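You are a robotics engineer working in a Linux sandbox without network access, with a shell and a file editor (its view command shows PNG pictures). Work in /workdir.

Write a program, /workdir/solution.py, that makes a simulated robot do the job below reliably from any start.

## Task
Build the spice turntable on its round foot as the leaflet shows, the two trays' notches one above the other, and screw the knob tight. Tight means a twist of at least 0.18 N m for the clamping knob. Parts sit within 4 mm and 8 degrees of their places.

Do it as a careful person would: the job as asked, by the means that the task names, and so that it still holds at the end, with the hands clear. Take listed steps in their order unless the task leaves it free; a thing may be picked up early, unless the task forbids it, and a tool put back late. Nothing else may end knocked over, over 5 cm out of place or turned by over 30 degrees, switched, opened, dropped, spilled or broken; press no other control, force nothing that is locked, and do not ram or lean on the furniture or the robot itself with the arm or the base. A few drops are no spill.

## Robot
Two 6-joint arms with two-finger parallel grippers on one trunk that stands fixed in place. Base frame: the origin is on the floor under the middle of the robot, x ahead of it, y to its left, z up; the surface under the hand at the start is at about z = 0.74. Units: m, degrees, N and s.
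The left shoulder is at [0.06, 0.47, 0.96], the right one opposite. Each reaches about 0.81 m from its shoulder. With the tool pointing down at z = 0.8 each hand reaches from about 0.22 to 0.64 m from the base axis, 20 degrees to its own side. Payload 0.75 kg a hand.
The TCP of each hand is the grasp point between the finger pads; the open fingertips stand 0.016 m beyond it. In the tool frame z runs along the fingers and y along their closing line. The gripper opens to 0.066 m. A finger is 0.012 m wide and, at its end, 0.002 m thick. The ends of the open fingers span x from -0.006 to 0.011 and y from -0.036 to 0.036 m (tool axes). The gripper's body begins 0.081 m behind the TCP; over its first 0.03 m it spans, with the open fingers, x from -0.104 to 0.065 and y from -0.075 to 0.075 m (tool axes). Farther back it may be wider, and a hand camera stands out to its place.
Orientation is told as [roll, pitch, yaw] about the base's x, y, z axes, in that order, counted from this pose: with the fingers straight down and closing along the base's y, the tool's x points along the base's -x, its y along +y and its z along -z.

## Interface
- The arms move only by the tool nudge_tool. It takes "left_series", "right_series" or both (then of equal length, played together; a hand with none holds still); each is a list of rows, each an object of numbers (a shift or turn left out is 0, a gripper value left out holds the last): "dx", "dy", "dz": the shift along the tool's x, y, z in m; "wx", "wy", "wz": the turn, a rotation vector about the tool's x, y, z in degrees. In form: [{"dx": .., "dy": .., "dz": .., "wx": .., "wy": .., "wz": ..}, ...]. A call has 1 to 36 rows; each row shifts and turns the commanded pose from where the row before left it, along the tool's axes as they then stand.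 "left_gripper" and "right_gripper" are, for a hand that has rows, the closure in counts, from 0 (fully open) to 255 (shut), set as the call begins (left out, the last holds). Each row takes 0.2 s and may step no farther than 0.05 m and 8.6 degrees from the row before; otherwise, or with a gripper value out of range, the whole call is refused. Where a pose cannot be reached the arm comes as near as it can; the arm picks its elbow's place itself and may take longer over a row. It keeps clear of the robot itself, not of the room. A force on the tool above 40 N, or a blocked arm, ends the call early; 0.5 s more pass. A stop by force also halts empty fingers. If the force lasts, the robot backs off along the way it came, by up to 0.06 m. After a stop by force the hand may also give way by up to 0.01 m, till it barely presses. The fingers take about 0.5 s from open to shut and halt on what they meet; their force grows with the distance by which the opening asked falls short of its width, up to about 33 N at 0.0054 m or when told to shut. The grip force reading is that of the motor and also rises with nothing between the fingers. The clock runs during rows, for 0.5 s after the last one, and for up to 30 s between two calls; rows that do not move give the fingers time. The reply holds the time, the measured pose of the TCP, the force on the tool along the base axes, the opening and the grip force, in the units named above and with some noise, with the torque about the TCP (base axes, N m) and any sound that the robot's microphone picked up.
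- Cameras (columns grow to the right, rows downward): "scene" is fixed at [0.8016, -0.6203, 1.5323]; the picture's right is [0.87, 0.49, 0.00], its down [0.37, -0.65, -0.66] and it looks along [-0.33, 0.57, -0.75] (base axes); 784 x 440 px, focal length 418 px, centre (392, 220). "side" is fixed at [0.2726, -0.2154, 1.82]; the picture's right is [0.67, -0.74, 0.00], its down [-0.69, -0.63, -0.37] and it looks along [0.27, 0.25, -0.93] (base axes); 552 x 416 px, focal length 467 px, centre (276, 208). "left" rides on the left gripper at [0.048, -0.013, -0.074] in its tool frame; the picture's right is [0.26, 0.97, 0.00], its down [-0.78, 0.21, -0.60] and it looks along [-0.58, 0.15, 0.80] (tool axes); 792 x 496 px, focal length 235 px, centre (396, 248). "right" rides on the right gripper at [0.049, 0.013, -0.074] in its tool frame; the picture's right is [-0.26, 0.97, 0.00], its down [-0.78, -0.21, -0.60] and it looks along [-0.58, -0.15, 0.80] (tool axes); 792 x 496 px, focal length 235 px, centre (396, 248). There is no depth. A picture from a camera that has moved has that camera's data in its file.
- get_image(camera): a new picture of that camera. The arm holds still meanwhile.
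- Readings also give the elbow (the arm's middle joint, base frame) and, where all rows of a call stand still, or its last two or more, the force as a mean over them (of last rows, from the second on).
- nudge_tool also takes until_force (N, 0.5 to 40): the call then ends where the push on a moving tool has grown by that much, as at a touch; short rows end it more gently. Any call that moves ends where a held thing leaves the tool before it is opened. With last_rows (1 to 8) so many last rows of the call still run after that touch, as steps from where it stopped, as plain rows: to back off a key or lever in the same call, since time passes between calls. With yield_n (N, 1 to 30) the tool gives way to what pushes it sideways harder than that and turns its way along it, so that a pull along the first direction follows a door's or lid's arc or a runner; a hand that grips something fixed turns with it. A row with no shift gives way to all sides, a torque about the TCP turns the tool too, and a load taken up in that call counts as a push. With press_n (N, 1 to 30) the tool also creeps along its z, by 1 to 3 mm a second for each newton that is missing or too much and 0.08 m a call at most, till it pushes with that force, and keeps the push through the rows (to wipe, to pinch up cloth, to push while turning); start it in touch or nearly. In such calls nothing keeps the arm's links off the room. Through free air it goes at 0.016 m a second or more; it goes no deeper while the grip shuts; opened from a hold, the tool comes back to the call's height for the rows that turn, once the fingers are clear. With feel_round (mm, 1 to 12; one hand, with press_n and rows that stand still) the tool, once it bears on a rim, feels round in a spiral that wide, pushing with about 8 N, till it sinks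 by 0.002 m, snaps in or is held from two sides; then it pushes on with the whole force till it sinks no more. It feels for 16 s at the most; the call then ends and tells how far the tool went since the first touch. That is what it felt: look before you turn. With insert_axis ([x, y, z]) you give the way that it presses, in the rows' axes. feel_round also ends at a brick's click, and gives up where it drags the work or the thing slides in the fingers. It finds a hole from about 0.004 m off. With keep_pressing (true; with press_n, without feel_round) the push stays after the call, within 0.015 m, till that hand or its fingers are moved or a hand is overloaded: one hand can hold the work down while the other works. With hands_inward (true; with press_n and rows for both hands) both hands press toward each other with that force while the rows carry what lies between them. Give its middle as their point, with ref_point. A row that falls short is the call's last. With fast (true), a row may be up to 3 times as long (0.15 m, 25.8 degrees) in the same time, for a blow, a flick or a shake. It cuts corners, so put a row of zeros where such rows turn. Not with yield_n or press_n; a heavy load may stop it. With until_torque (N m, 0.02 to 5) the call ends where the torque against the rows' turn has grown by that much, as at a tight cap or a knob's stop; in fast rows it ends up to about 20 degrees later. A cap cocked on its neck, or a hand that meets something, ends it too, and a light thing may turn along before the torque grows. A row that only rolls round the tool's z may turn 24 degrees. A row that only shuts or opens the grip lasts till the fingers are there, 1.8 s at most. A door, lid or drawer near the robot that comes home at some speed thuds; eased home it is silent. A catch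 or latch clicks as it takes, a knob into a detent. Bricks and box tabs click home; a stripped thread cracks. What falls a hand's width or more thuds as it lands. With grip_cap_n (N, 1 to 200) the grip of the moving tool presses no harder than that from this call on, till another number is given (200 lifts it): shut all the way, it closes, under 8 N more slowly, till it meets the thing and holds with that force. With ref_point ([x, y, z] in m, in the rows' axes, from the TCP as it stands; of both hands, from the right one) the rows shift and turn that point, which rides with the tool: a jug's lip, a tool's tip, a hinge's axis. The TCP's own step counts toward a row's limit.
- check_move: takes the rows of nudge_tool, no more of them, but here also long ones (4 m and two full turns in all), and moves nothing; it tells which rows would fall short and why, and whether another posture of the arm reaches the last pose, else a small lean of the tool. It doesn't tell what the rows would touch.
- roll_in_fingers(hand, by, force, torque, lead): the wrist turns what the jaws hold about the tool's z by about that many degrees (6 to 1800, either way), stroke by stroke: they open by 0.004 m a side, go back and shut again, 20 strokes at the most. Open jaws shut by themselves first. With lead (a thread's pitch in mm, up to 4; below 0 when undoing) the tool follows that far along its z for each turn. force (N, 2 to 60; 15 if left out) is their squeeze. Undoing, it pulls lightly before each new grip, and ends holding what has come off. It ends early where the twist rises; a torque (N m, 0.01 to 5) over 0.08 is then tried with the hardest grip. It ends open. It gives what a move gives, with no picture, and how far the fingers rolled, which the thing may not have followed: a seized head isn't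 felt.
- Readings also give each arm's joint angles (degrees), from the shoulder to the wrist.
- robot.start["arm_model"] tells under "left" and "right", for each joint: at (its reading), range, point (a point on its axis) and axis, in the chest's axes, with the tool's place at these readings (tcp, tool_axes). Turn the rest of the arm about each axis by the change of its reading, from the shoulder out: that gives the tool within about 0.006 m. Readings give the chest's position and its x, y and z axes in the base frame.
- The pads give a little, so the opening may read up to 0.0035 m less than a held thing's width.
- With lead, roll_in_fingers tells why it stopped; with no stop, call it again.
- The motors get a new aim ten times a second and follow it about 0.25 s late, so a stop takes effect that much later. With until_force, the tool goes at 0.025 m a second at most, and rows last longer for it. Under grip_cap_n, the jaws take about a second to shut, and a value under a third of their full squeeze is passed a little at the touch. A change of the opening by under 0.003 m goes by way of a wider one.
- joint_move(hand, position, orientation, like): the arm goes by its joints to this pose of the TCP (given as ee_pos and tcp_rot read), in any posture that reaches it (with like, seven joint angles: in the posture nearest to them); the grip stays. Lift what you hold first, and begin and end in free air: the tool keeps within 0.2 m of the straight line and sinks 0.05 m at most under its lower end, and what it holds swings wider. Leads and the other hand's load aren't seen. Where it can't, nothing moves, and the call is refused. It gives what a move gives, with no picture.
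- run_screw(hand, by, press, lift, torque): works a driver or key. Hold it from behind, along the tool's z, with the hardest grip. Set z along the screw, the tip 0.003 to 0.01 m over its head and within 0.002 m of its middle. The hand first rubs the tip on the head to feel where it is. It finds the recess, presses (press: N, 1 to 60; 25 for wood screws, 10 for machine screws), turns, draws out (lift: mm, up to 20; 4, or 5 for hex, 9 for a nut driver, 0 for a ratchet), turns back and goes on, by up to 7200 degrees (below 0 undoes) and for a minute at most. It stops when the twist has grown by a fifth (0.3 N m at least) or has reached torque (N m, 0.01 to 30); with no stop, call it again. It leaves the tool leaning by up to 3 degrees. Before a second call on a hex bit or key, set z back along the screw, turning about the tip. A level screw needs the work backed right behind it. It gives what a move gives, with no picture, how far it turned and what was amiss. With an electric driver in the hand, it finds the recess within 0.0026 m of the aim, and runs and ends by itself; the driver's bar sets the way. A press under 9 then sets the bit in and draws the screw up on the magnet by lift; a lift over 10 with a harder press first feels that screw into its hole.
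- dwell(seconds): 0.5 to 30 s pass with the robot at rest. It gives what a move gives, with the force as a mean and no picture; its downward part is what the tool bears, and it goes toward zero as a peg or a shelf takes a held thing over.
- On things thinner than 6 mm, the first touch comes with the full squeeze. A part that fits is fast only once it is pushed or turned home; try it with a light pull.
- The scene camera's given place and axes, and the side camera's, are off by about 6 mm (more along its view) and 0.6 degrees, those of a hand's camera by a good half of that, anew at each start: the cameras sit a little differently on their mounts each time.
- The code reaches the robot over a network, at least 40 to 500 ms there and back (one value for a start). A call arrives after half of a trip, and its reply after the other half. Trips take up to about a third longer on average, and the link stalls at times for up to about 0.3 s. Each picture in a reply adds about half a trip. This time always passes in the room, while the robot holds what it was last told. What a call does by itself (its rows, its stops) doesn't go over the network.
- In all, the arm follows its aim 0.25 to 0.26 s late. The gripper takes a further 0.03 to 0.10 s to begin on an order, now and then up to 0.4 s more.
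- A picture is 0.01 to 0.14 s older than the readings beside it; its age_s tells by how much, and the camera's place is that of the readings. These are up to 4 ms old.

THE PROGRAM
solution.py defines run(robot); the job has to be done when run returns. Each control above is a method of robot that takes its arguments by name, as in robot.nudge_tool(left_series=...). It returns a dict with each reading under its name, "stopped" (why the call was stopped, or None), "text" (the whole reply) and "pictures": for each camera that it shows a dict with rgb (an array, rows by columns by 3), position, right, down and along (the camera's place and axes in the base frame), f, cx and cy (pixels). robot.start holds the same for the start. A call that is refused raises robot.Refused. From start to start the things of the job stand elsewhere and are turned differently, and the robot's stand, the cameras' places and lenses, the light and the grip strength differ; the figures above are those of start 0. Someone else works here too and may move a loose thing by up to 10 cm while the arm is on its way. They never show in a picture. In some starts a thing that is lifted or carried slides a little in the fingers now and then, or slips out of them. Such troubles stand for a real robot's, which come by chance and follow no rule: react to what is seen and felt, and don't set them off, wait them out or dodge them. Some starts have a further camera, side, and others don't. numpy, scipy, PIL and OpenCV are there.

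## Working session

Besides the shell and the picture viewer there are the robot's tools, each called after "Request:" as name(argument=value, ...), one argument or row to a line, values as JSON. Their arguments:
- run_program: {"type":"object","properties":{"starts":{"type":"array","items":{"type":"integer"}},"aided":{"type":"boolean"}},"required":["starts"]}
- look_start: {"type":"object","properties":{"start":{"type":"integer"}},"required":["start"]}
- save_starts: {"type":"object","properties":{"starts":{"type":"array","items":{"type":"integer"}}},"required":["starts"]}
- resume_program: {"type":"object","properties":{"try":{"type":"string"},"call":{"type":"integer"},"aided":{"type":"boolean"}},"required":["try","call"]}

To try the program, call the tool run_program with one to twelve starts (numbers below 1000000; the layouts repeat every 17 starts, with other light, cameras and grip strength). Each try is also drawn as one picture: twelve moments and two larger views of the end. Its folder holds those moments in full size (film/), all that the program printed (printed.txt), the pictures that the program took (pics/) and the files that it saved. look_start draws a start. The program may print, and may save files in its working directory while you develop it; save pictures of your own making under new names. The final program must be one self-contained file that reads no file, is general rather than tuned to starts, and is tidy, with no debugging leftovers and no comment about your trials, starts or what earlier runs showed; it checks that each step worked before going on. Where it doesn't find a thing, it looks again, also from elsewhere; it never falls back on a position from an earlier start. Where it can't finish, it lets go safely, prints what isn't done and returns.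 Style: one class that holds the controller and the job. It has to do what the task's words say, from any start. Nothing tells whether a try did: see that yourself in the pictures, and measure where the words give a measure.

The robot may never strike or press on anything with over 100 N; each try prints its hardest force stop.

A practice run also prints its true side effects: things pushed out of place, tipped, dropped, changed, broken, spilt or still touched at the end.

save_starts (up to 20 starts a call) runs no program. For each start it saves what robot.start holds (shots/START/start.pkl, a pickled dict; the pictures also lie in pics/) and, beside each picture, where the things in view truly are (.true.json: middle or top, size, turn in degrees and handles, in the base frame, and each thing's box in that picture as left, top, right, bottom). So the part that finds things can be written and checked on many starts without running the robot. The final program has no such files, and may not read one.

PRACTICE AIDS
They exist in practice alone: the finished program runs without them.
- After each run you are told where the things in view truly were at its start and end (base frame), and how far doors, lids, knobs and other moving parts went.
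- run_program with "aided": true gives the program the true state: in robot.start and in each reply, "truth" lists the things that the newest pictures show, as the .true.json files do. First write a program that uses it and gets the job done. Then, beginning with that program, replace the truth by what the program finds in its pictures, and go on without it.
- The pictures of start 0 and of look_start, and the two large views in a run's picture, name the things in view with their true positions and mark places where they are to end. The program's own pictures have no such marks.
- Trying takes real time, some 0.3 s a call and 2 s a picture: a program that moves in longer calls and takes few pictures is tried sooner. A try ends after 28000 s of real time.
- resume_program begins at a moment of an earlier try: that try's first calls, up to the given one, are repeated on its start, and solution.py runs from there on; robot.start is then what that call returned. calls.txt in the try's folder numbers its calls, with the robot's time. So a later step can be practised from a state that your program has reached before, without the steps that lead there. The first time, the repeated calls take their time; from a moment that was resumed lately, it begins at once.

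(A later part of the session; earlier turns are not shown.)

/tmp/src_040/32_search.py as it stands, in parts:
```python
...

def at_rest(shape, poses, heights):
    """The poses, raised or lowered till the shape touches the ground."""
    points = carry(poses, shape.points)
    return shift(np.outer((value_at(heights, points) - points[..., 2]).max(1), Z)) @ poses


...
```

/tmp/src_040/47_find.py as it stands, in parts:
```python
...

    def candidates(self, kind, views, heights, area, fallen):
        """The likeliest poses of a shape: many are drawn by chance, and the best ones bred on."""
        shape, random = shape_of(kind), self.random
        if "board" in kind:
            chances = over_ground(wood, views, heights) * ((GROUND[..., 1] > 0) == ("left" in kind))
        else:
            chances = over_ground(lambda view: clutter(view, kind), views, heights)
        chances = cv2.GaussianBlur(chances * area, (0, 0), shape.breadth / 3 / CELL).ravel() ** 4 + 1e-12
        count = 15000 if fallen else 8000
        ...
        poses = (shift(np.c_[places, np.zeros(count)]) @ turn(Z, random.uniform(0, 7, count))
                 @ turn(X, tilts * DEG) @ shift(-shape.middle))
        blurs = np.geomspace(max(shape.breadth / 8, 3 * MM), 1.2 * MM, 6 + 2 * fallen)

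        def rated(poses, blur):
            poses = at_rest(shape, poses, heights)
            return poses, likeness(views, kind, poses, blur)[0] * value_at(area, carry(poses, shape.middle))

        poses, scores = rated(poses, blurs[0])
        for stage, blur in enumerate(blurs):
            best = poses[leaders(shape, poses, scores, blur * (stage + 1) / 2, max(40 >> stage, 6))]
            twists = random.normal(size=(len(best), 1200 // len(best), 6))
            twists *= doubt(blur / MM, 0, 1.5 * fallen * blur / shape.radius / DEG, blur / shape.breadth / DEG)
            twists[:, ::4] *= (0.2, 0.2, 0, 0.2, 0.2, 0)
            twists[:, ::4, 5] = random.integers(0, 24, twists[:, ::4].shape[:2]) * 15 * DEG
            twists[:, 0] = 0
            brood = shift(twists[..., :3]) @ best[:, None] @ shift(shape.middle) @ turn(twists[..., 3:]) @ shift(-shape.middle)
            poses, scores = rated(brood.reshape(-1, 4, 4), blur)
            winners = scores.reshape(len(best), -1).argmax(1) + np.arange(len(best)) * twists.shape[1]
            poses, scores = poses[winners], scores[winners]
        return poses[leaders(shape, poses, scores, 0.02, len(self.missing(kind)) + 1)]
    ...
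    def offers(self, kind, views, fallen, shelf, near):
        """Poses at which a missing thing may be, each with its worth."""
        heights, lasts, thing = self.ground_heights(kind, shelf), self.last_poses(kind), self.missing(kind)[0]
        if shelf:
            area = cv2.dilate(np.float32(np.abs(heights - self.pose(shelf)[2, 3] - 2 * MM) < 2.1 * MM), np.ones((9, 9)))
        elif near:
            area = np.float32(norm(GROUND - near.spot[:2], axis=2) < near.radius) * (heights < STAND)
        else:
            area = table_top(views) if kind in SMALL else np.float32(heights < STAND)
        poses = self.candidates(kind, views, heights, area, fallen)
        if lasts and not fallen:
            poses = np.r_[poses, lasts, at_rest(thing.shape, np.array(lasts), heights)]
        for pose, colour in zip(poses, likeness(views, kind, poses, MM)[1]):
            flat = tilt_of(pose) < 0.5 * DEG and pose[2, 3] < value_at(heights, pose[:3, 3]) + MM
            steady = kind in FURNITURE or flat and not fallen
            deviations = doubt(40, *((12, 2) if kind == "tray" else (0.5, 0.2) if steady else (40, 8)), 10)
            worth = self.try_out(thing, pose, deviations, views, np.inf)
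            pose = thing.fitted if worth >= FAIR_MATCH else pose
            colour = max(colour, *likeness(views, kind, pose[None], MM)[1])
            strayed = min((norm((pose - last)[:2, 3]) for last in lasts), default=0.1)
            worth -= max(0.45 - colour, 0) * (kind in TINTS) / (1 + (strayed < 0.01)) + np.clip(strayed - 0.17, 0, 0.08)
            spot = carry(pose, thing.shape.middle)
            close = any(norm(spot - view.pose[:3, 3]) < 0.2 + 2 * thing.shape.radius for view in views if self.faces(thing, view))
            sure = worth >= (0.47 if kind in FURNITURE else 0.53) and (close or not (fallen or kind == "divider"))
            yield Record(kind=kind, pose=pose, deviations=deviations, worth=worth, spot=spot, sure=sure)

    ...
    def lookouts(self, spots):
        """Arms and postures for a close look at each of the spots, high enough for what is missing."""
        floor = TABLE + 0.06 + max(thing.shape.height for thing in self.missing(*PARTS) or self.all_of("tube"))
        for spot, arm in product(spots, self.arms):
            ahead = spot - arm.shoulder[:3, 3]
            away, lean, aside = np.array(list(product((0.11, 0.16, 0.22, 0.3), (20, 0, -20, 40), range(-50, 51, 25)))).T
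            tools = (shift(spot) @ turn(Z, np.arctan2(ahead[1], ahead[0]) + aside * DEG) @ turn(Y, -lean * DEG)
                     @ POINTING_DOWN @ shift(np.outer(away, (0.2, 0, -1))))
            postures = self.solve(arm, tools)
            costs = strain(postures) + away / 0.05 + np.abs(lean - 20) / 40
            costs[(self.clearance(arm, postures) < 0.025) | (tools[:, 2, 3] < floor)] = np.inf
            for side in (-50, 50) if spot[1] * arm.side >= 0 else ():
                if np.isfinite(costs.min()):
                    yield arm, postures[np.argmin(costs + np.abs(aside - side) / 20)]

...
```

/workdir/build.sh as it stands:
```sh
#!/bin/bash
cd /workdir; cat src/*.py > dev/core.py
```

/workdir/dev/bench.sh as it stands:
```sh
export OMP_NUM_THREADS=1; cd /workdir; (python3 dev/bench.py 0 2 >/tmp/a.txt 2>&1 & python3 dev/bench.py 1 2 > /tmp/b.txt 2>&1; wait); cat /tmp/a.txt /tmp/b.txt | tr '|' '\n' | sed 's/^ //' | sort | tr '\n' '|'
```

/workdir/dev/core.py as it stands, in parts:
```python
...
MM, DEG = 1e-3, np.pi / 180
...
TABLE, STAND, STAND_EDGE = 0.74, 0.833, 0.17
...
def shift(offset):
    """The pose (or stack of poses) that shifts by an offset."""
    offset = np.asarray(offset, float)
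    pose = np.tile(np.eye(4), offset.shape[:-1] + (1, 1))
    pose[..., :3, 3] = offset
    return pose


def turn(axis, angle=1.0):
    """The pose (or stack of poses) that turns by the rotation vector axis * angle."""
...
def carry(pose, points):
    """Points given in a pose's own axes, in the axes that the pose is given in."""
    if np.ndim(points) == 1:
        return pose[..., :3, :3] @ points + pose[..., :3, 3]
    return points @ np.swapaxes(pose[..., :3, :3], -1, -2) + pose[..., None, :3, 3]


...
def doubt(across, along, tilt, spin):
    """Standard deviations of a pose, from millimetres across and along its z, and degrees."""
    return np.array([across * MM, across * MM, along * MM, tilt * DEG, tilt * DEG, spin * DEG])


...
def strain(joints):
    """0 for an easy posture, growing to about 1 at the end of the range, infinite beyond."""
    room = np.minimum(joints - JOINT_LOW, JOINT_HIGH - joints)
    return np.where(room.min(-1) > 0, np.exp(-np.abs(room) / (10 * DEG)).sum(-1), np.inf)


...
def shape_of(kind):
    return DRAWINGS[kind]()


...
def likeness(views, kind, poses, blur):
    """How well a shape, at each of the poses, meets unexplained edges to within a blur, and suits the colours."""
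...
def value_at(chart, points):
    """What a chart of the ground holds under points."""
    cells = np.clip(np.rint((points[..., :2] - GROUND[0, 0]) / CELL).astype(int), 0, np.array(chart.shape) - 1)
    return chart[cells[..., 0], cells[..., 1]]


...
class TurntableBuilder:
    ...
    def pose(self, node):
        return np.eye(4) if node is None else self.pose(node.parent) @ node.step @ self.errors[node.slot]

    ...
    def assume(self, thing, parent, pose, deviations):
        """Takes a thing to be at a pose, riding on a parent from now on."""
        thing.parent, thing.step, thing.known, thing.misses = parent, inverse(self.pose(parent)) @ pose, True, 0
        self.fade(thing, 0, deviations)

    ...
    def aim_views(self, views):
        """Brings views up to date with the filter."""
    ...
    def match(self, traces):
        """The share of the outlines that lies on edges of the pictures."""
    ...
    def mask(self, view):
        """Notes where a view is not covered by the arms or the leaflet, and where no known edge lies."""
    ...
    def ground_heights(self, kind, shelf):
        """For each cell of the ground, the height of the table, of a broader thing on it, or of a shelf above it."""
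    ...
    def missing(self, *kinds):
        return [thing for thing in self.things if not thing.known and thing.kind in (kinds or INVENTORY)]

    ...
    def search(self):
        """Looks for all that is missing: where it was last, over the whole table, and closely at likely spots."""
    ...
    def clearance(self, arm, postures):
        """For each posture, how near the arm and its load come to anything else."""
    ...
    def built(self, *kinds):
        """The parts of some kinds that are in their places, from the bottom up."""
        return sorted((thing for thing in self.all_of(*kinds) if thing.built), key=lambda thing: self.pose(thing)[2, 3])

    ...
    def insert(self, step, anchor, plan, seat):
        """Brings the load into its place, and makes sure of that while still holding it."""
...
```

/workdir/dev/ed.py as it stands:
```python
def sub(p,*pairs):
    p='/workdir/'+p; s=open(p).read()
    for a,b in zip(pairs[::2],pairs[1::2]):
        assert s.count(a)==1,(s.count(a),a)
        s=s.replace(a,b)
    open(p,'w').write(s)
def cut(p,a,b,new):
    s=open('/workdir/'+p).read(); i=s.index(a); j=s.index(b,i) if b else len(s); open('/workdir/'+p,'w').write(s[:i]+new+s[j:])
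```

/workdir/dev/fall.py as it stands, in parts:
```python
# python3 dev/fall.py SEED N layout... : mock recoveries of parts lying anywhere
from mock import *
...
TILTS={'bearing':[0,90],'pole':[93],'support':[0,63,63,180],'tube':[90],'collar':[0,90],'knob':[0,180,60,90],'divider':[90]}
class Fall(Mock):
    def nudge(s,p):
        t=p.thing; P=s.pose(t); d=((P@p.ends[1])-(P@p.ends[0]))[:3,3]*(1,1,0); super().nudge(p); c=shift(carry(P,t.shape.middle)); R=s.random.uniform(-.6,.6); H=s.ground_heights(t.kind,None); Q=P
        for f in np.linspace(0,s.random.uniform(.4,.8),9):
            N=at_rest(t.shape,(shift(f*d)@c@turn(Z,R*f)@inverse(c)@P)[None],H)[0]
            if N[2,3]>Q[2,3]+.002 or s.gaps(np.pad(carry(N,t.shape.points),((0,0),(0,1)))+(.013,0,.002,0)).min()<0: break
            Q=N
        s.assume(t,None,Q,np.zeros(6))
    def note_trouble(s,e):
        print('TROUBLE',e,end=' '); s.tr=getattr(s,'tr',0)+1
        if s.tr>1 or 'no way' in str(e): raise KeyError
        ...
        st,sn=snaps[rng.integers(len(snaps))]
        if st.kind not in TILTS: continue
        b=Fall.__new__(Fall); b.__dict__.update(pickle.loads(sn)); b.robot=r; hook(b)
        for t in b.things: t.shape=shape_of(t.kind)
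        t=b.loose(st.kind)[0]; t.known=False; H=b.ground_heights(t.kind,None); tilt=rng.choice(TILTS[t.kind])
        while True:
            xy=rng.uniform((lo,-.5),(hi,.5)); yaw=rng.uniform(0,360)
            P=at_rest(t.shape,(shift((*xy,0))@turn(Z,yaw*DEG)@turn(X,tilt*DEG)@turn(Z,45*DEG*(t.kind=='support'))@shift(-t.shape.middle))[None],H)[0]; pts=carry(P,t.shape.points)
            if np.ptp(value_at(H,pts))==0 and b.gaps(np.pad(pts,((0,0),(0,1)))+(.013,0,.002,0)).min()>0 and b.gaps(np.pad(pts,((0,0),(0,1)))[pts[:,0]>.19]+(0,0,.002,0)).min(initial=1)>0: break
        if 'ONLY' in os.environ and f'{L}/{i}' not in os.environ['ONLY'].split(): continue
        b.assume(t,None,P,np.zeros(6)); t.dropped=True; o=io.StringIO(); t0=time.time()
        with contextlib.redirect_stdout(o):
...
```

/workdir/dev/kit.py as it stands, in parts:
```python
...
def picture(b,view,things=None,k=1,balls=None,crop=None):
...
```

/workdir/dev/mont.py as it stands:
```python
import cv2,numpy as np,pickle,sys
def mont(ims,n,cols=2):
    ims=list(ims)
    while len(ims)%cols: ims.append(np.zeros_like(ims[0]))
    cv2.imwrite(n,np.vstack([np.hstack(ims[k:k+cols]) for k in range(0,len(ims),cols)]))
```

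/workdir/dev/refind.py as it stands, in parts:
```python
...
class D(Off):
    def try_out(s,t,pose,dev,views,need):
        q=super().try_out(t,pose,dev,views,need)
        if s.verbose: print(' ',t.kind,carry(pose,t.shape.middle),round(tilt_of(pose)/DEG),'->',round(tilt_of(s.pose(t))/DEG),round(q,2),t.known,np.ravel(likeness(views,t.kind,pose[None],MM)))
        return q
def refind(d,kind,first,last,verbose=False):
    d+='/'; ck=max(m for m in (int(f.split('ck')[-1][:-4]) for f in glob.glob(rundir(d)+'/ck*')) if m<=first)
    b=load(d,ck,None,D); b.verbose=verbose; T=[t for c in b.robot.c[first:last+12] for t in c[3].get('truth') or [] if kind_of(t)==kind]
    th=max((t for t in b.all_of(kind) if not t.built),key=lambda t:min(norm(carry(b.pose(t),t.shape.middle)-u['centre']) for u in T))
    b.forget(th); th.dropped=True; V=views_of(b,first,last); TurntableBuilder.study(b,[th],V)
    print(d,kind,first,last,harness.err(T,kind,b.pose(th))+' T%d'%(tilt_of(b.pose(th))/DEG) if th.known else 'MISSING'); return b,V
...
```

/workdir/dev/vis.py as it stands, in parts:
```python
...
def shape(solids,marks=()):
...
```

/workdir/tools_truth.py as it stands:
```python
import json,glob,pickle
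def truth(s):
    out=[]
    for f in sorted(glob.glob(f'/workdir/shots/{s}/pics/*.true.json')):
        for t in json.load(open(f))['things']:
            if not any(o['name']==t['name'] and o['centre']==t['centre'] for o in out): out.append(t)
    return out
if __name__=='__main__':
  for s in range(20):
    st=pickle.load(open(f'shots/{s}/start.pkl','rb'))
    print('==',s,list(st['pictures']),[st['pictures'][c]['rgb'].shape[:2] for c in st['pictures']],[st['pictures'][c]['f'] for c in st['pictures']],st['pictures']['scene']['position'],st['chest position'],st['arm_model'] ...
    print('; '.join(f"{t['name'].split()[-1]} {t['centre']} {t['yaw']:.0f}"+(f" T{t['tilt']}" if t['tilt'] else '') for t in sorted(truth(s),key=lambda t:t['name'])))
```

```bash
cd /workdir; export OMP_NUM_THREADS=1; python3 - <<'E'
import sys; sys.path.insert(0,'dev')
from ed import *
sub('dev/fall.py',"""        if st.kind not in TILTS: continue
""","""        if TRAY: st,sn=snaps[rng.choice([4,5,6,7,9,10,11,12])]
        if st.kind not in TILTS: continue
""","""H=b.ground_heights(t.kind,None); tilt=rng.choice(TILTS[t.kind])
        while True:
            xy=rng.uniform((lo,-.5),(hi,.5)); yaw=rng.uniform(0,360)
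""","""shelf=b.built('tray')[-1] if TRAY else None; H=b.ground_heights(t.kind,shelf); tilt=rng.choice(TILTS[t.kind])
        while True:
            xy=rng.uniform((lo,-.5),(hi,.5)); yaw=rng.uniform(0,360)
            if TRAY:
                xy=b.pose(shelf)[:2,3]+rng.uniform(-.1,.1,2)
                if value_at(H,np.r_[xy,0])<.8: continue
""","b.assume(t,None,P,np.zeros(6)); t.dropped","b.assume(t,shelf,P,np.zeros(6)); t.dropped",
"class Fall(Mock):","TRAY='TRAY' in os.environ\nclass Fall(Mock):",
"H=s.ground_heights(t.kind,None); Q=P","shelf=s.built('tray')[-1] if P[2,3]>.82 else None; H=s.ground_heights(t.kind,shelf); Q=P","s.assume(t,None,Q,","s.assume(t,shelf,Q,")
E
cat dev/mock.py | head -50; (TRAY=1 timeout 550 python3 dev/fall.py 1 24 0 > /tmp/f1.txt 2>&1 & TRAY=1 timeout 550 python3 dev/fall.py 2 24 5 > /tmp/f2.txt 2>&1; wait); cut -c1-200 /tmp/f1.txt /tmp/f2.txt
```

```text
from kit import *
from f1 import truths
from tools_truth import truth
import traceback
class Mock(TurntableBuilder):
    n=0; target=0.041
    def setj(s,a,q):
        a.joints=np.array(q)
        for l,st in zip(a.links,joint_steps(a.joints)): l.step=st
    def read_arm(s,a,r): super().read_arm(a,r)
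    def drive(s,a,path,free=True): s.n+=1; a.push=np.zeros(3); s.setj(a,path[-1])
    def guide(s,a,*st): super().guide(a,*[(p,0*Z,n) for p,_,n in st])
    def roll(s,a,g):
        s.n+=1; s.setj(a,a.joints+np.eye(6)[5]*g); a.twist=.4*(a.width<.045)
        k=s.built('knob')[0]; k.step[2,3]=KNOB_HOME
    def grip(s,a,o): s.n+=1; a.width=max(o,s.target) if not getattr(s,'bracing',0) or a is not s.bracing else o
    def close_on(s,p,spare=False):
        s.target=(SPARE_GRIPS if spare else PARTS)[p.thing.kind].width*MM-.0003; g=p.grasp
        print(f"{p.thing.kind[:3]}{p.arm.name[0].upper()}{getattr(p,'cost',-1):.1f}/{round(float(np.arctan2(-g[2,0],abs(g[2,2]))/DEG))}",end=' '); super().close_on(p,spare)
    def watch(s,afresh=False): s.n+=2
    def sees(s,a,t): s.n+=1; return True
    def shows(s,t,v): return True
    def hand_over(s,t): print('HAND:',end=''); return super().hand_over(t)
    def nudge(s,p): print('NUDGE:',end=''); return super().nudge(p)
    def search(s): raise RuntimeError('search')
    def calibrate(s):
        for a in s.arms: s.setj(a,s.overhead(a))
    def spin(s,a): print(f'SPIN{a/DEG:.0f}:',end=''); super().spin(a)
    def put_aside(s,t): print('ASIDE:',end=''); return super().put_aside(t)
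    def plan_site(s,f):
        p=super().plan_site(f); print(p and (round(float(p.goal[1,3]),2),[t.kind for t in p.clear],round(float(np.arccos(abs((s.pose(f)@p.grasp)[:3,1]@unit((p.goal-s.pose(f))[:3,3])))/DEG)),round(float(wrap(yaw_of(p.goal)-yaw_of(s.pose(f)))/DEG))),end=' '); return p
    def route(s,a,g,margin=.025):
        w=super().route(a,g,margin)
        if w is None: print('\n  noway',margin,np.round(a.joints/DEG),np.round(g/DEG),np.round(s.clearance(a,np.linspace(a.joints,g,12))*1e3),s.pose(s.other(a).hand)[:3,3])
        return w
    def tighten(s): p=s.plan_brace(np.inf); print('brace',p and (p.arm.name,round(p.cost,1)),end=' '); s.bracing=p and p.arm; super().tighten(); s.bracing=None
    def note_trouble(s,e):
        print('\n  TROUBLE',e,[f.name for f in traceback.extract_tb(e.__traceback__)][1:]); s.tr=getattr(s,'tr',0)+1
        if s.tr>0: raise KeyError
    def note_done(s,n):
        if time.time()-s.t>15: print(f'({time.time()-s.t:.0f}s)',end=' ')
        s.t=time.time(); sys.stdout.flush()
def make(s):
    r=start_of(s); r.Refused=ValueError; b=Mock(r); hook(b); b.t=time.time()
    T=truths(Replay(f'032_start{s}/')) if os.path.exists(f'/workdir/runs/032_start{s}') else truth(s)
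    for t in T:
        k=kind_of(t); P=true_pose(t)
        if t['tilt']: P=shift(t['centre'])@turn(Z,t['yaw']*DEG)@turn(X,t['tilt']*DEG)@shift(-shape_of(k).middle)
        b.assume(b.missing(k)[0],None,P,np.zeros(6))
    b.assume(b.missing('leaflet')[0],None,shift(b.pose(b.all_of('right board')[0])[:3,3]+(.18,.284,0)),np.zeros(6))
0/5 FAIL second divider 90 309 [ 0.27 -0.    0.83] -> [ 0.27 -0.    0.83] TROUBLE there is no way to take the second divider  10s
0/6 FAIL second divider 90 180 [ 0.3  -0.02  0.83] -> [ 0.3  -0.02  0.83] TROUBLE there is no way to take the second divider  10s
0/9 FAIL first divider 90 54 [0.25 0.03 0.83] -> [0.25 0.03 0.83] TROUBLE there is no way to take the first divider  10s
0/13 FAIL fourth divider 90 76 [0.26 0.07 0.94] -> [0.26 0.07 0.94] NUDGE:NUDGE:NUDGE:NUDGE:NUDGE:NUDGE:TROUBLE there is no way to take the fourth divider  20s
0/14 FAIL first divider 90 263 [0.24 0.05 0.83] -> [ 0.35 -0.03  0.83] NUDGE:SPIN-100:polL0.5/20 SPIN-100:polL0.6/20  NUDGE:NUDGE:NUDGE:NUDGE:NUDGE:TROUBLE there is no way to take the first divider  2
0/16 FAIL third divider 90 31 [0.28 0.09 0.94] -> [0.28 0.1  0.94] NUDGE:NUDGE:NUDGE:NUDGE:NUDGE:NUDGE:TROUBLE there is no way to take the third divider  22s
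0/19 FAIL upper support 63 265 [0.27 0.1  0.85] -> [0.29 0.1  0.85] NUDGE:NUDGE:NUDGE:NUDGE:NUDGE:NUDGE:TROUBLE there is no way to take the upper support  18s
17 of 24
5/2 FAIL upper support 0 24 [ 0.36 -0.01  0.84] -> [ 0.36 -0.01  0.84] NUDGE:NUDGE:NUDGE:NUDGE:NUDGE:NUDGE:TROUBLE there is no way to take the upper support  15s
5/3 FAIL upper support 63 228 [ 0.36 -0.01  0.85] -> [ 0.37 -0.02  0.85] NUDGE:NUDGE:NUDGE:NUDGE:NUDGE:NUDGE:TROUBLE there is no way to take the upper support  18s
5/4 FAIL second divider 90 18 [ 0.34 -0.01  0.83] -> [ 0.34 -0.01  0.83] TROUBLE there is no way to take the second divider  10s
5/6 FAIL second divider 90 243 [ 0.34 -0.    0.83] -> [0.32 0.07 0.83] SPIN-120:polL0.5/20 SPIN-120:polL0.7/20  ASIDE:knoL1.0/0 TROUBLE there is no way to take the second divider  24s
5/10 FAIL third divider 90 247 [0.24 0.06 0.94] -> [0.38 0.06 1.07] NUDGE:NUDGE:NUDGE:NUDGE:NUDGE:HAND:divL-1.0/20 divR-1.0/40 TROUBLE there is no way to take the third divider  18s
5/13 FAIL second divider 90 345 [ 0.28 -0.03  0.83] -> [0.37 0.08 0.83] NUDGE:SPIN-100:polL0.5/20 SPIN-100:polR0.5/20 NUDGE:NUDGE:NUDGE:NUDGE:NUDGE:TROUBLE there is no way to take the second divider  
5/18 FAIL collar 90 242 [ 0.28 -0.04  0.96] -> [ 0.28 -0.05  0.96] NUDGE:NUDGE:NUDGE:NUDGE:NUDGE:NUDGE:TROUBLE there is no way to take the collar  179s
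17 of 24
```

```bash
cd /workdir; export OMP_NUM_THREADS=1; cat > /tmp/s3.py <<'E'
import glob,re,os
for d in sorted(glob.glob('/workdir/runs/0[234]*')):
    if not os.path.exists(d+'/out.txt'): continue
    L=open(d+'/out.txt').read().split('\n'); test=-99; take=''; tl=0
    for l in L:
        m=re.match(r'\[(\d+) (\d+)s',l)
        if not m: continue
        n=int(m[1])
        if 'TEST DROP' in l: test=n
        if '# take' in l: take=l.split('# take ')[1].split()[0]+' '+l.split('[')[-1][:-1]; tn=n
        if '# lifted' in l: tl=int(m[2])
        if 'TROUBLE' in l and ('left the tool' in l or 'slipped' in l) and n-test>8:
            print(os.path.basename(d),n,re.sub(' +',' ',take),'|',int(m[2])-tl,'s', re.search(r'row \d+',l)[0] if 'row' in l else '', [w for w in re.findall(r"'(\w+)'",l) if w in('lift','travel','guide','line_up','put_aside','hand_over','drag')][:2])
E
python3 /tmp/s3.py; ls runs | wc -l
```

```text
034_start35 518 divider 0.43 -0.34 0.75 | 791 s row 9 ['travel']
034_start36 83 foot 0.6 -0.02 0.74 | 230 s  ['drag']
034_start36 84 foot 0.6 -0.02 0.74 | 232 s row 1 []
034_start36 123 foot 0.53 -0.01 0.74 | 318 s row 6 ['drag']
034_start36 154 foot 0.49 -0.02 0.74 | 378 s row 4 ['drag']
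034_start41 421 divider 0.48 0.46 0.75 | 627 s row 9 ['travel']
034_start46 74 foot 0.62 0.09 0.74 | 152 s row 5 ['drag']
035_start38 256 tray 0.32 0.02 0.75 | 45 s  ['lift', 'lift']
035_start38 257 tray 0.32 0.02 0.75 | 46 s row 1 []
037_start36 128 bearing 0.31 0.26 0.76 | 4 s row 1 []
037_start36 347 tube 0.43 0.24 0.74 | 5 s row 10 ['travel']
037_start37 439 divider 0.47 0.47 0.75 | 7 s row 17 ['travel']
037_start58 39 knob 0.44 0.01 0.74 | 4 s row 1 []
039_start59 363 divider 0.48 -0.33 0.75 | 58 s  ['lift', 'lift']
039_start59 364 divider 0.48 -0.33 0.75 | 59 s row 1 []
039_start61 151 support 0.33 0.31 0.74 | 6 s row 20 ['travel']
039_start62 100 tube 0.57 0.13 0.75 | 3 s row 8 ['put_aside', 'put_aside']
039_start66 479 collar 0.49 -0.4 0.74 | 5 s row 16 ['travel']
040_start70 401 tube 0.38 0.16 0.75 | 4 s row 11 ['travel']
040_start78 92 bearing 0.58 0.26 0.75 | 81 s row 4 ['lift', 'lift']
040_start78 347 support 0.28 -0.38 0.74 | 2 s row 9 ['travel']
040_start82 93 bearing 0.47 0.37 0.75 | 5 s row 14 ['travel']
040_start82 361 tube 0.48 0.06 0.76 | 3 s row 10 ['travel']
88
```

```bash
cd /workdir; export OMP_NUM_THREADS=1; cp -r src /tmp/src_041; python3 - <<'E'
import sys; sys.path.insert(0,'dev')
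from ed import *
sub('src/32_search.py','''def at_rest(shape, poses, heights):
    """The poses, raised or lowered till the shape touches the ground."""
    points = carry(poses, shape.points)
    return shift(np.outer((value_at(heights, points) - points[..., 2]).max(1), Z)) @ poses
''','''def at_rest(shape, poses, heights, perch=0.0):
    """The poses, raised or lowered till the shape touches the ground or is perched at most so high above it."""
    points = carry(poses, shape.points)
    depths = (value_at(heights, points) - points[..., 2]).max(1)
    return shift(np.outer(np.clip(0, depths, depths + perch), Z)) @ poses
''')
sub('src/47_find.py','def candidates(self, kind, views, heights, area, fallen):','def candidates(self, kind, views, heights, area, fallen, perch):',
'''            poses = at_rest(shape, poses, heights)
''','''            poses = at_rest(shape, poses, heights, perch)
''','''        poses, scores = rated(poses, blurs[0])
''','''        rises = np.outer(random.uniform(-perch / 2, perch, count), Z)
        poses, scores = rated(shift(rises) @ at_rest(shape, poses, heights), blurs[0])
''','twists *= doubt(blur / MM, 0, 1.5','twists *= doubt(blur / MM, blur / MM, 1.5',
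'poses = self.candidates(kind, views, heights, area, fallen)','poses = self.candidates(kind, views, heights, area, fallen, 0.04 * (shelf in self.built("tray")))',
'''costs = strain(postures) + away / 0.05 + np.abs(lean - 20) / 40
            costs[(self.clearance(arm, postures) < 0.025) | (tools[:, 2, 3] < floor)] = np.inf
''','''costs = strain(postures) + away / 0.05 + np.abs(lean - 20) / 40 + self.random.uniform(0, 0.7, len(tools))
            x, _, z = tools[:, :3, 3].T
            costs[(self.clearance(arm, postures) < 0.025) | (z < floor) | (x < STAND_EDGE + 0.06)] = np.inf
''')
E
./build.sh; sed -i 's/th.dropped=True; V=/th.dropped=True; th.tried=[np.eye(4)]; V=/' dev/refind.py; time python3 dev/refind.py 040_start71 support 430 437 v | tail -20
```

```text
  support [0.31 0.01 0.77] 0 -> 0 0.0 False [0.05 0.56]
  support [0.33 0.03 0.77] 0 -> 0 0.41 False [0.05 0.83]
  support [0.62 0.2  0.77] 0 -> 0 0.16 False [-0.    0.03]
  support [0.62 0.2  0.77] 0 -> 0 0.16 False [-0.    0.03]
  support [0.37 0.07 0.77] 102 -> 102 0.11 False [0.11 0.56]
  support [0.3  0.01 0.78] 153 -> 153 0.0 False [0.09 0.58]
  support [0.36 0.06 0.76] 52 -> 52 0.24 False [0.08 0.53]
  support [0.3  0.04 0.77] 129 -> 129 0.0 False [0.08 0.7 ]
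  support [0.58 0.07 0.76] 33 -> 33 0.08 False [0.04 0.25]
  support [ 0.27 -0.08  0.86] 88 -> 88 0.41 False [0.1  0.71]
  support [ 0.29 -0.09  0.85] 53 -> 53 0.23 False [0.07 0.62]
  support [ 0.06 -0.61  0.86] 66 -> 66 0.33 False [0.17 0.93]
  support [ 0.17 -0.61  0.86] 101 -> 101 0.27 False [0.15 0.97]
040_start71/ support 430 437 MISSING
real	0m9.060s
user	0m8.595s
sys	0m0.500s
```

```bash
cd /workdir; export OMP_NUM_THREADS=1; cat > /tmp/s4.py <<'E'
import sys; sys.path.insert(0,'/workdir/dev')
from refind import *
b,V=refind('040_start71','support',430,437)
sh=shape_of('support'); th=b.missing('support')[0]
for yaw in (-51,-30):
  P=shift((.364,.001,.867))@turn(Z,yaw*DEG)@shift(-sh.middle)
  print([np.round(np.ravel(likeness([v],'support',P[None],bl)),2) for v in V for bl in (MM,3*MM)], likeness(V,'support',P[None],3*MM))
b.verbose=True
b.try_out(th,shift((.364,.001,.867))@turn(Z,-51*DEG)@shift(-sh.middle),doubt(40,40,8,10),V,.4)
P=b.pose(th); print(carry(P,sh.middle),[np.round(np.ravel(likeness([v],'support',P[None],bl)),2) for v in V for bl in (MM,3*MM)], likeness(V,'support',P[None],3*MM))
th.known=False; b.aim_views(V)
for v in V: b.mask(v)
from mont import mont
th.known=True
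mont([cv2.resize(x,(780,487)) for v in (V[1],V[3]) for x in (picture(b,v),np.uint8(v.image*(.3+.7*v.unexplained[...,None]))[...,::-1])],'/workdir/v/m.jpg',2)
E
python3 /tmp/s4.py
```

```text
040_start71/ support 430 437 MISSING
[array([0.  , 0.93]), array([0.  , 0.93]), array([0.02, 0.94]), array([0.04, 0.94]), array([0., 0.]), array([0., 0.]), array([0., 0.]), array([0., 0.])] (array([0.03]), array([0.93]))
[array([0.  , 0.96]), array([0.01, 0.96]), array([0.04, 0.98]), array([0.06, 0.98]), array([0., 0.]), array([0., 0.]), array([0., 0.]), array([0., 0.])] (array([0.04]), array([0.97]))
  support [0.36 0.   0.87] 0 -> 0 0.78 True [0.02 0.93]
[ 0.37 -0.01  0.87] [array([0.06, 0.92]), array([0.05, 0.92]), array([0.19, 0.97]), array([0.16, 0.97]), array([0., 0.]), array([0., 0.]), array([0., 0.]), array([0., 0.])] (array([0.14]), array([0.95]))
```

View /workdir/v/m.jpg

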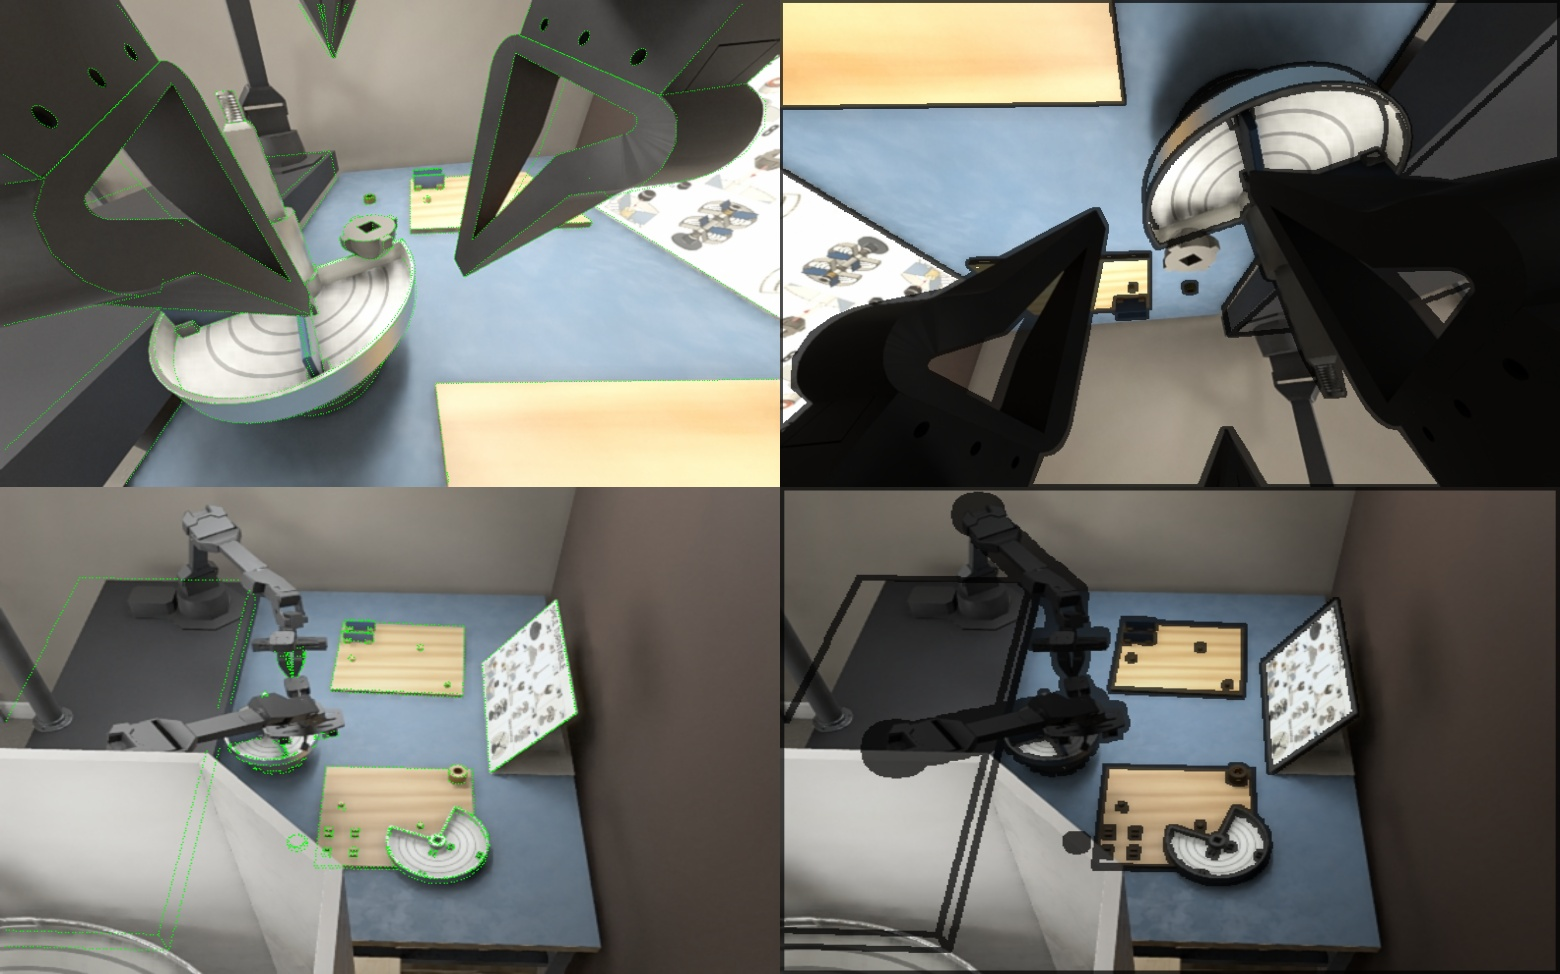

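```bash
cd /workdir; export OMP_NUM_THREADS=1; (python3 dev/refind.py 040_start71 support 430 456 v | tail -5 > /tmp/a.txt & python3 dev/refind.py 040_start71 support 430 474 v | tail -5 > /tmp/b.txt; wait); cat /tmp/a.txt /tmp/b.txt; grep -n "tray" src/20_shapes.py; sed -n '/^def tray_/,/^def /p' src/20_shapes.py | head -30
```

```text
  support [0.7  0.29 0.78] 128 -> 128 0.05 False [0.01 0.05]
  support [ 0.37 -0.01  0.87] 2 -> 2 0.75 False [0.14 0.76]
  support [ 0.37 -0.04  0.85] 50 -> 50 0.22 False [0.11 0.8 ]
  support [ 0.37 -0.01  0.87] 0 -> 0 0.76 True [0.14 0.77]
040_start71/ support 430 456 e11 T0
  support [0.7  0.29 0.78] 126 -> 126 0.12 False [0.01 0.07]
  support [ 0.37 -0.01  0.87] 1 -> 1 0.74 False [0.12 0.67]
  support [ 0.37 -0.03  0.85] 46 -> 46 0.24 False [0.1  0.81]
  support [ 0.37 -0.01  0.87] 0 -> 0 0.73 True [0.12 0.67]
040_start71/ support 430 474 e11 T0
116:def draw_tray():
188:    "tray": draw_tray, "knob": draw_knob, "divider": draw_divider,
```

```bash
cd /workdir; W=140 ./l 040_start61 408 440 | grep -v "look \|fit " | head -40; echo; W=140 ./l 040_start78 562 592 | grep -v "look " | head -50
```

```text
[409] move l 3 by [-4.2 -1.7 34.7] err [-0.2 -1.5 0.5] 0.2 F [-1.8 3.1 -1.2] w 27.0
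[411] ## seat third divider divi[-58 -19 960]y17.0t1 divi[-58 -19 851]y18.0t0 divi[18 -60 851]y108.0t0
[411] === done third divider cpu 102
[411] # take divider left cost 0.6 lean 20 drop 0.0 [0.43 0.46 0.75]
[413] move l 23 by [164.6 457.6 -157] err [-3.6 -7.5 -0.8] 0.6 F [2.4 -0.6 -0.6] w 45.0
[415] move l 4 by [26.5 1.6 -37.7] err [-0.3 -0.1 1.1] 0.4 F [-2.5 0.9 0.8] w 45.0
[418] move l 3 by [13.7 -1.6 -1] err [-0.2 -0.5 0.6] 0.4 F [-3.5 1.3 1.8] w 27.0
[419] move l 3 by [3.1 5.1 -30.1] err [0.5 -0.6 1] 0.2 F [-2.8 0.1 0.8] w 27.0
[420] move l 1 by [-0.5 0.6 -1] err [-0.6 0 -0] 0.3 F [0.6 -0.7 1.1] w 27.0
[422] move l 4 by [-0 -0 30] err [0.4 0.3 -0.7] 0.2 F [-0.3 0.6 -2.4] w 4.0
[423] # lifted divider True e14t9 T 19
[424] move l 24 by [-132.7 -485.9 226.3] err [3.6 4.8 0.4] 0.7 F [-1.7 2.9 -1.1] w 4.0
[426] ### TROUBLE the left arm does not reach ['install', 'insert', 'slot_in', 'bring_over', 'bring_over', 'line_up', 'line_up', 'settle', '
[427] push l 1 by [-0 0 -0] err [0.1 1.3 0.2] 0.4 F [-0.4 0.7 -1.1] w 4.0
[428] push r 1 by [0 0 -0] err [0.3 -0 0] 0.1 F [1.2 0.1 -0.3] w 65.9
[429] move l 4 by [-0 0 30] err [0 0.2 -1.8] 0.6 F [-3.4 5.8 -2.3] w 4.0
[430] # lifted divider True e4t10 T 9
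[430] # aside divider
[431] move l 20 by [-57.5 307.7 -253.2] err [-0.2 -2.1 1.9] 0.6 F [1.7 -1 -1.1] w 4.0
[433] move l 4 by [7.7 -4.7 -39.8] err [-0.8 -1.6 0.7] 0.5 F [-2.1 0.3 0.9] w 4.0
[434] push l 5 by [-0.1 2.4 -9.8] err [0.9 -2.1 3.4] 0.8 F [-2.3 0.5 9.6] w 4.0
[435] push l 1 by [0 0 -0] err [0.1 -0.1 -0.1] 0.1 F [1 0 2.7] w 4.0
[437] move l 3 by [3.8 2.4 34.7] err [-1.4 0.1 -0.9] 0.2 F [-0.4 -0.3 -2.3] w 27.0
[438] # take divider left cost 0.4 lean 20 drop 0.0 [0.28 0.29 0.74]
[440] move l 35 by [-12.2 3.8 34.1] err [1.3 2.7 -0.9] 0.2 F [0 0.2 0.9] w 45.0

[562] move r 19 by [-36.4 325.3 264.7] err [2.1 -4.9 -2.5] 0.8 F [-2.5 -5.8 -2.8] w 40.9
[564] fit stack 69 [0.4 -0 0 0.2 0.1 0.2]
[564] fit knob 73 [63, 73] [2.1 0.6 -1.8 -0.3 0.5 0.2]
[565] move r 4 by [3.6 14.9 -35] err [2.4 -0.4 -2.9] 0.5 F [0.6 1.5 1.1] w 40.9
[566] move r 1 by [-2.4 0.4 2.9] err [0.3 -0.6 -0.1] 0.3 F [2.3 4.8 0.5] w 40.9
[568] fit stack 76 [-0.4 -0.5 0.1 -0 -0 -0.2]
[568] fit knob 84 [66, 88] [1.4 0.2 -0.4 0.6 0.9 0.9]
[569] move r 1 by [-0.6 -0.5 -0] err [-0.7 -0.1 1.9] 0.4 F [2.6 6.2 0.8] w 40.9
[570] move r 1 by [0.7 0.1 -1.9] err [-1.1 -0.3 -0.9] 0.3 F [-1.8 -3.3 -2] w 40.9
[571] move r 1 by [1.1 0.3 0.9] err [0.3 -0.1 0.9] 0.2 F [-2.1 -4.9 -2.1] w 40.9
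[571] # lined knob vision error [-0.3 1.1 0.4 -1]
[572] push r 6 by [-0.4 -0.6 -15.3] err [1.4 0.2 9.6] 1.1 F [2.7 5.4 5.5] w 40.9
[573] push r 13 by [0.1 -0.4 -5.3] err [1.8 0.2 5.2] 0.7 F [-2.2 -5.7 -0.9] w 40.9
[574] push r 2 by [-0.4 -0.4 -5.3] err [1.1 1.2 5.2] 0.9 F [1 3.5 9] w 40.9
[576] fit stack 79 [-0.1 0 0.2 -0.2 0.5 -0.4]
[576] fit knob 81 [66, 82] [1.5 0.3 -0.2 0.9 -0.9 1.8]
[576] ### TROUBLE the knob has not gone in ['install', 'insert', 'check_depth']
[577] push r 1 by [0 0 -0] err [-0.7 -1.1 2.7] 0.1 F [-1.7 -3.8 -1.5] w 40.9
[578] push l 1 by [-0 0 0] err [1 -0.3 -0.1] 0.3 F [-0.2 0.2 -0.4] w 65.9
[579] move r 5 by [-8.6 -18.1 30] err [1.6 -0.1 1.2] 0.2 F [2.1 7.1 1.2] w 40.9
[580] fit knob 86 [87] [1.3 0.4 -0.2 1 0.9 2.9]
[580] # lifted knob True e11t2 T 1
[581] move r 11 by [-0.5 11.8 7.4] err [-2.6 -0.3 1.3] 0.4 F [-3 -5.1 -3] w 40.9
[583] fit stack 75 [-0.2 -0 -0.2 0.3 -0.6 0.5]
[583] fit knob 82 [59, 87] [1.4 0.5 -0.6 0.3 0.2 4.4]
[584] move r 4 by [6 7.9 -38.9] err [-0.5 0.3 1.8] 0.1 F [1.5 -0.6 1.6] w 40.9
[586] fit stack 73 [-0.3 -0.1 0 -0.1 0 -0.1]
[586] fit knob 84 [66, 88] [1.5 0.4 -0.5 1.1 0.5 3.9]
[587] move r 1 by [0.3 -0.2 -1.6] err [-1.9 1.1 1] 0.2 F [3.5 5.3 0.9] w 40.9
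[588] move r 1 by [1.9 -1.1 -1] err [0.3 0.1 1] 0.2 F [2.5 2.5 -1.1] w 40.9
[588] # lined knob vision error [0.5 1.3 0.5 -3.9]
[589] push r 6 by [-0.5 -0.9 -15.4] err [-0.1 0.6 4.3] 0.7 F [1.6 7 4.3] w 40.9
[590] push r 10 by [0.1 -0.6 -5.3] err [1.7 1.5 5] 0.9 F [-1.6 -3.5 1.6] w 40.9
[591] push r 2 by [-0.4 -0.4 -5.3] err [0.7 0.8 5.3] 0.8 F [-1.2 -3.3 4.7] w 40.9
```

```bash
cd /workdir; export OMP_NUM_THREADS=1; ./build.sh; cat dev/launch.py; cp dev/launch.py solution.py; PAT='040*' timeout 560 bash dev/bench.sh; df -h /workdir | tail -1
```

```text
import sys;sys.path.insert(0,'/workdir/dev')
from harness import *
def run(robot): main(robot,most_troubles=14)
040 70 383 tube drop e1t90T89 3s |040 70 402 tube drop e5t102T105 4s |040 70 494 supp drop e2t180T179 2s |040 70 667 divi drop e3t90T91 2s |040 70 744 coll drop e2t180T0 1s |040 71 336 divi drop e11T0 1s |040 71 430 supp drop MISS e11T0 18s |040 76 194 divi drop e8t91T89 2s |040 76 420 divi drop e7t111T112 2s |040 76 431 divi  e8t89T88 2s |040 76 548 coll drop e9t90T89 2s |040 78 348 supp drop e8T0 1s |040 78 93 bear drop e9T0 1s |040 82 151 pole  hint 6s |040 82 340 tube drop e9t90T90 2s |040 82 362 tube drop e8t90T89 2s |040 82 419 supp  e11T0 1s |040 82 446 supp drop e9T0 1s |040 82 94 bear drop e9t20T20 3s |040 83 153 pole  e1T0 1s |/dev/vda        252G  8.6G   73G  11% /
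```

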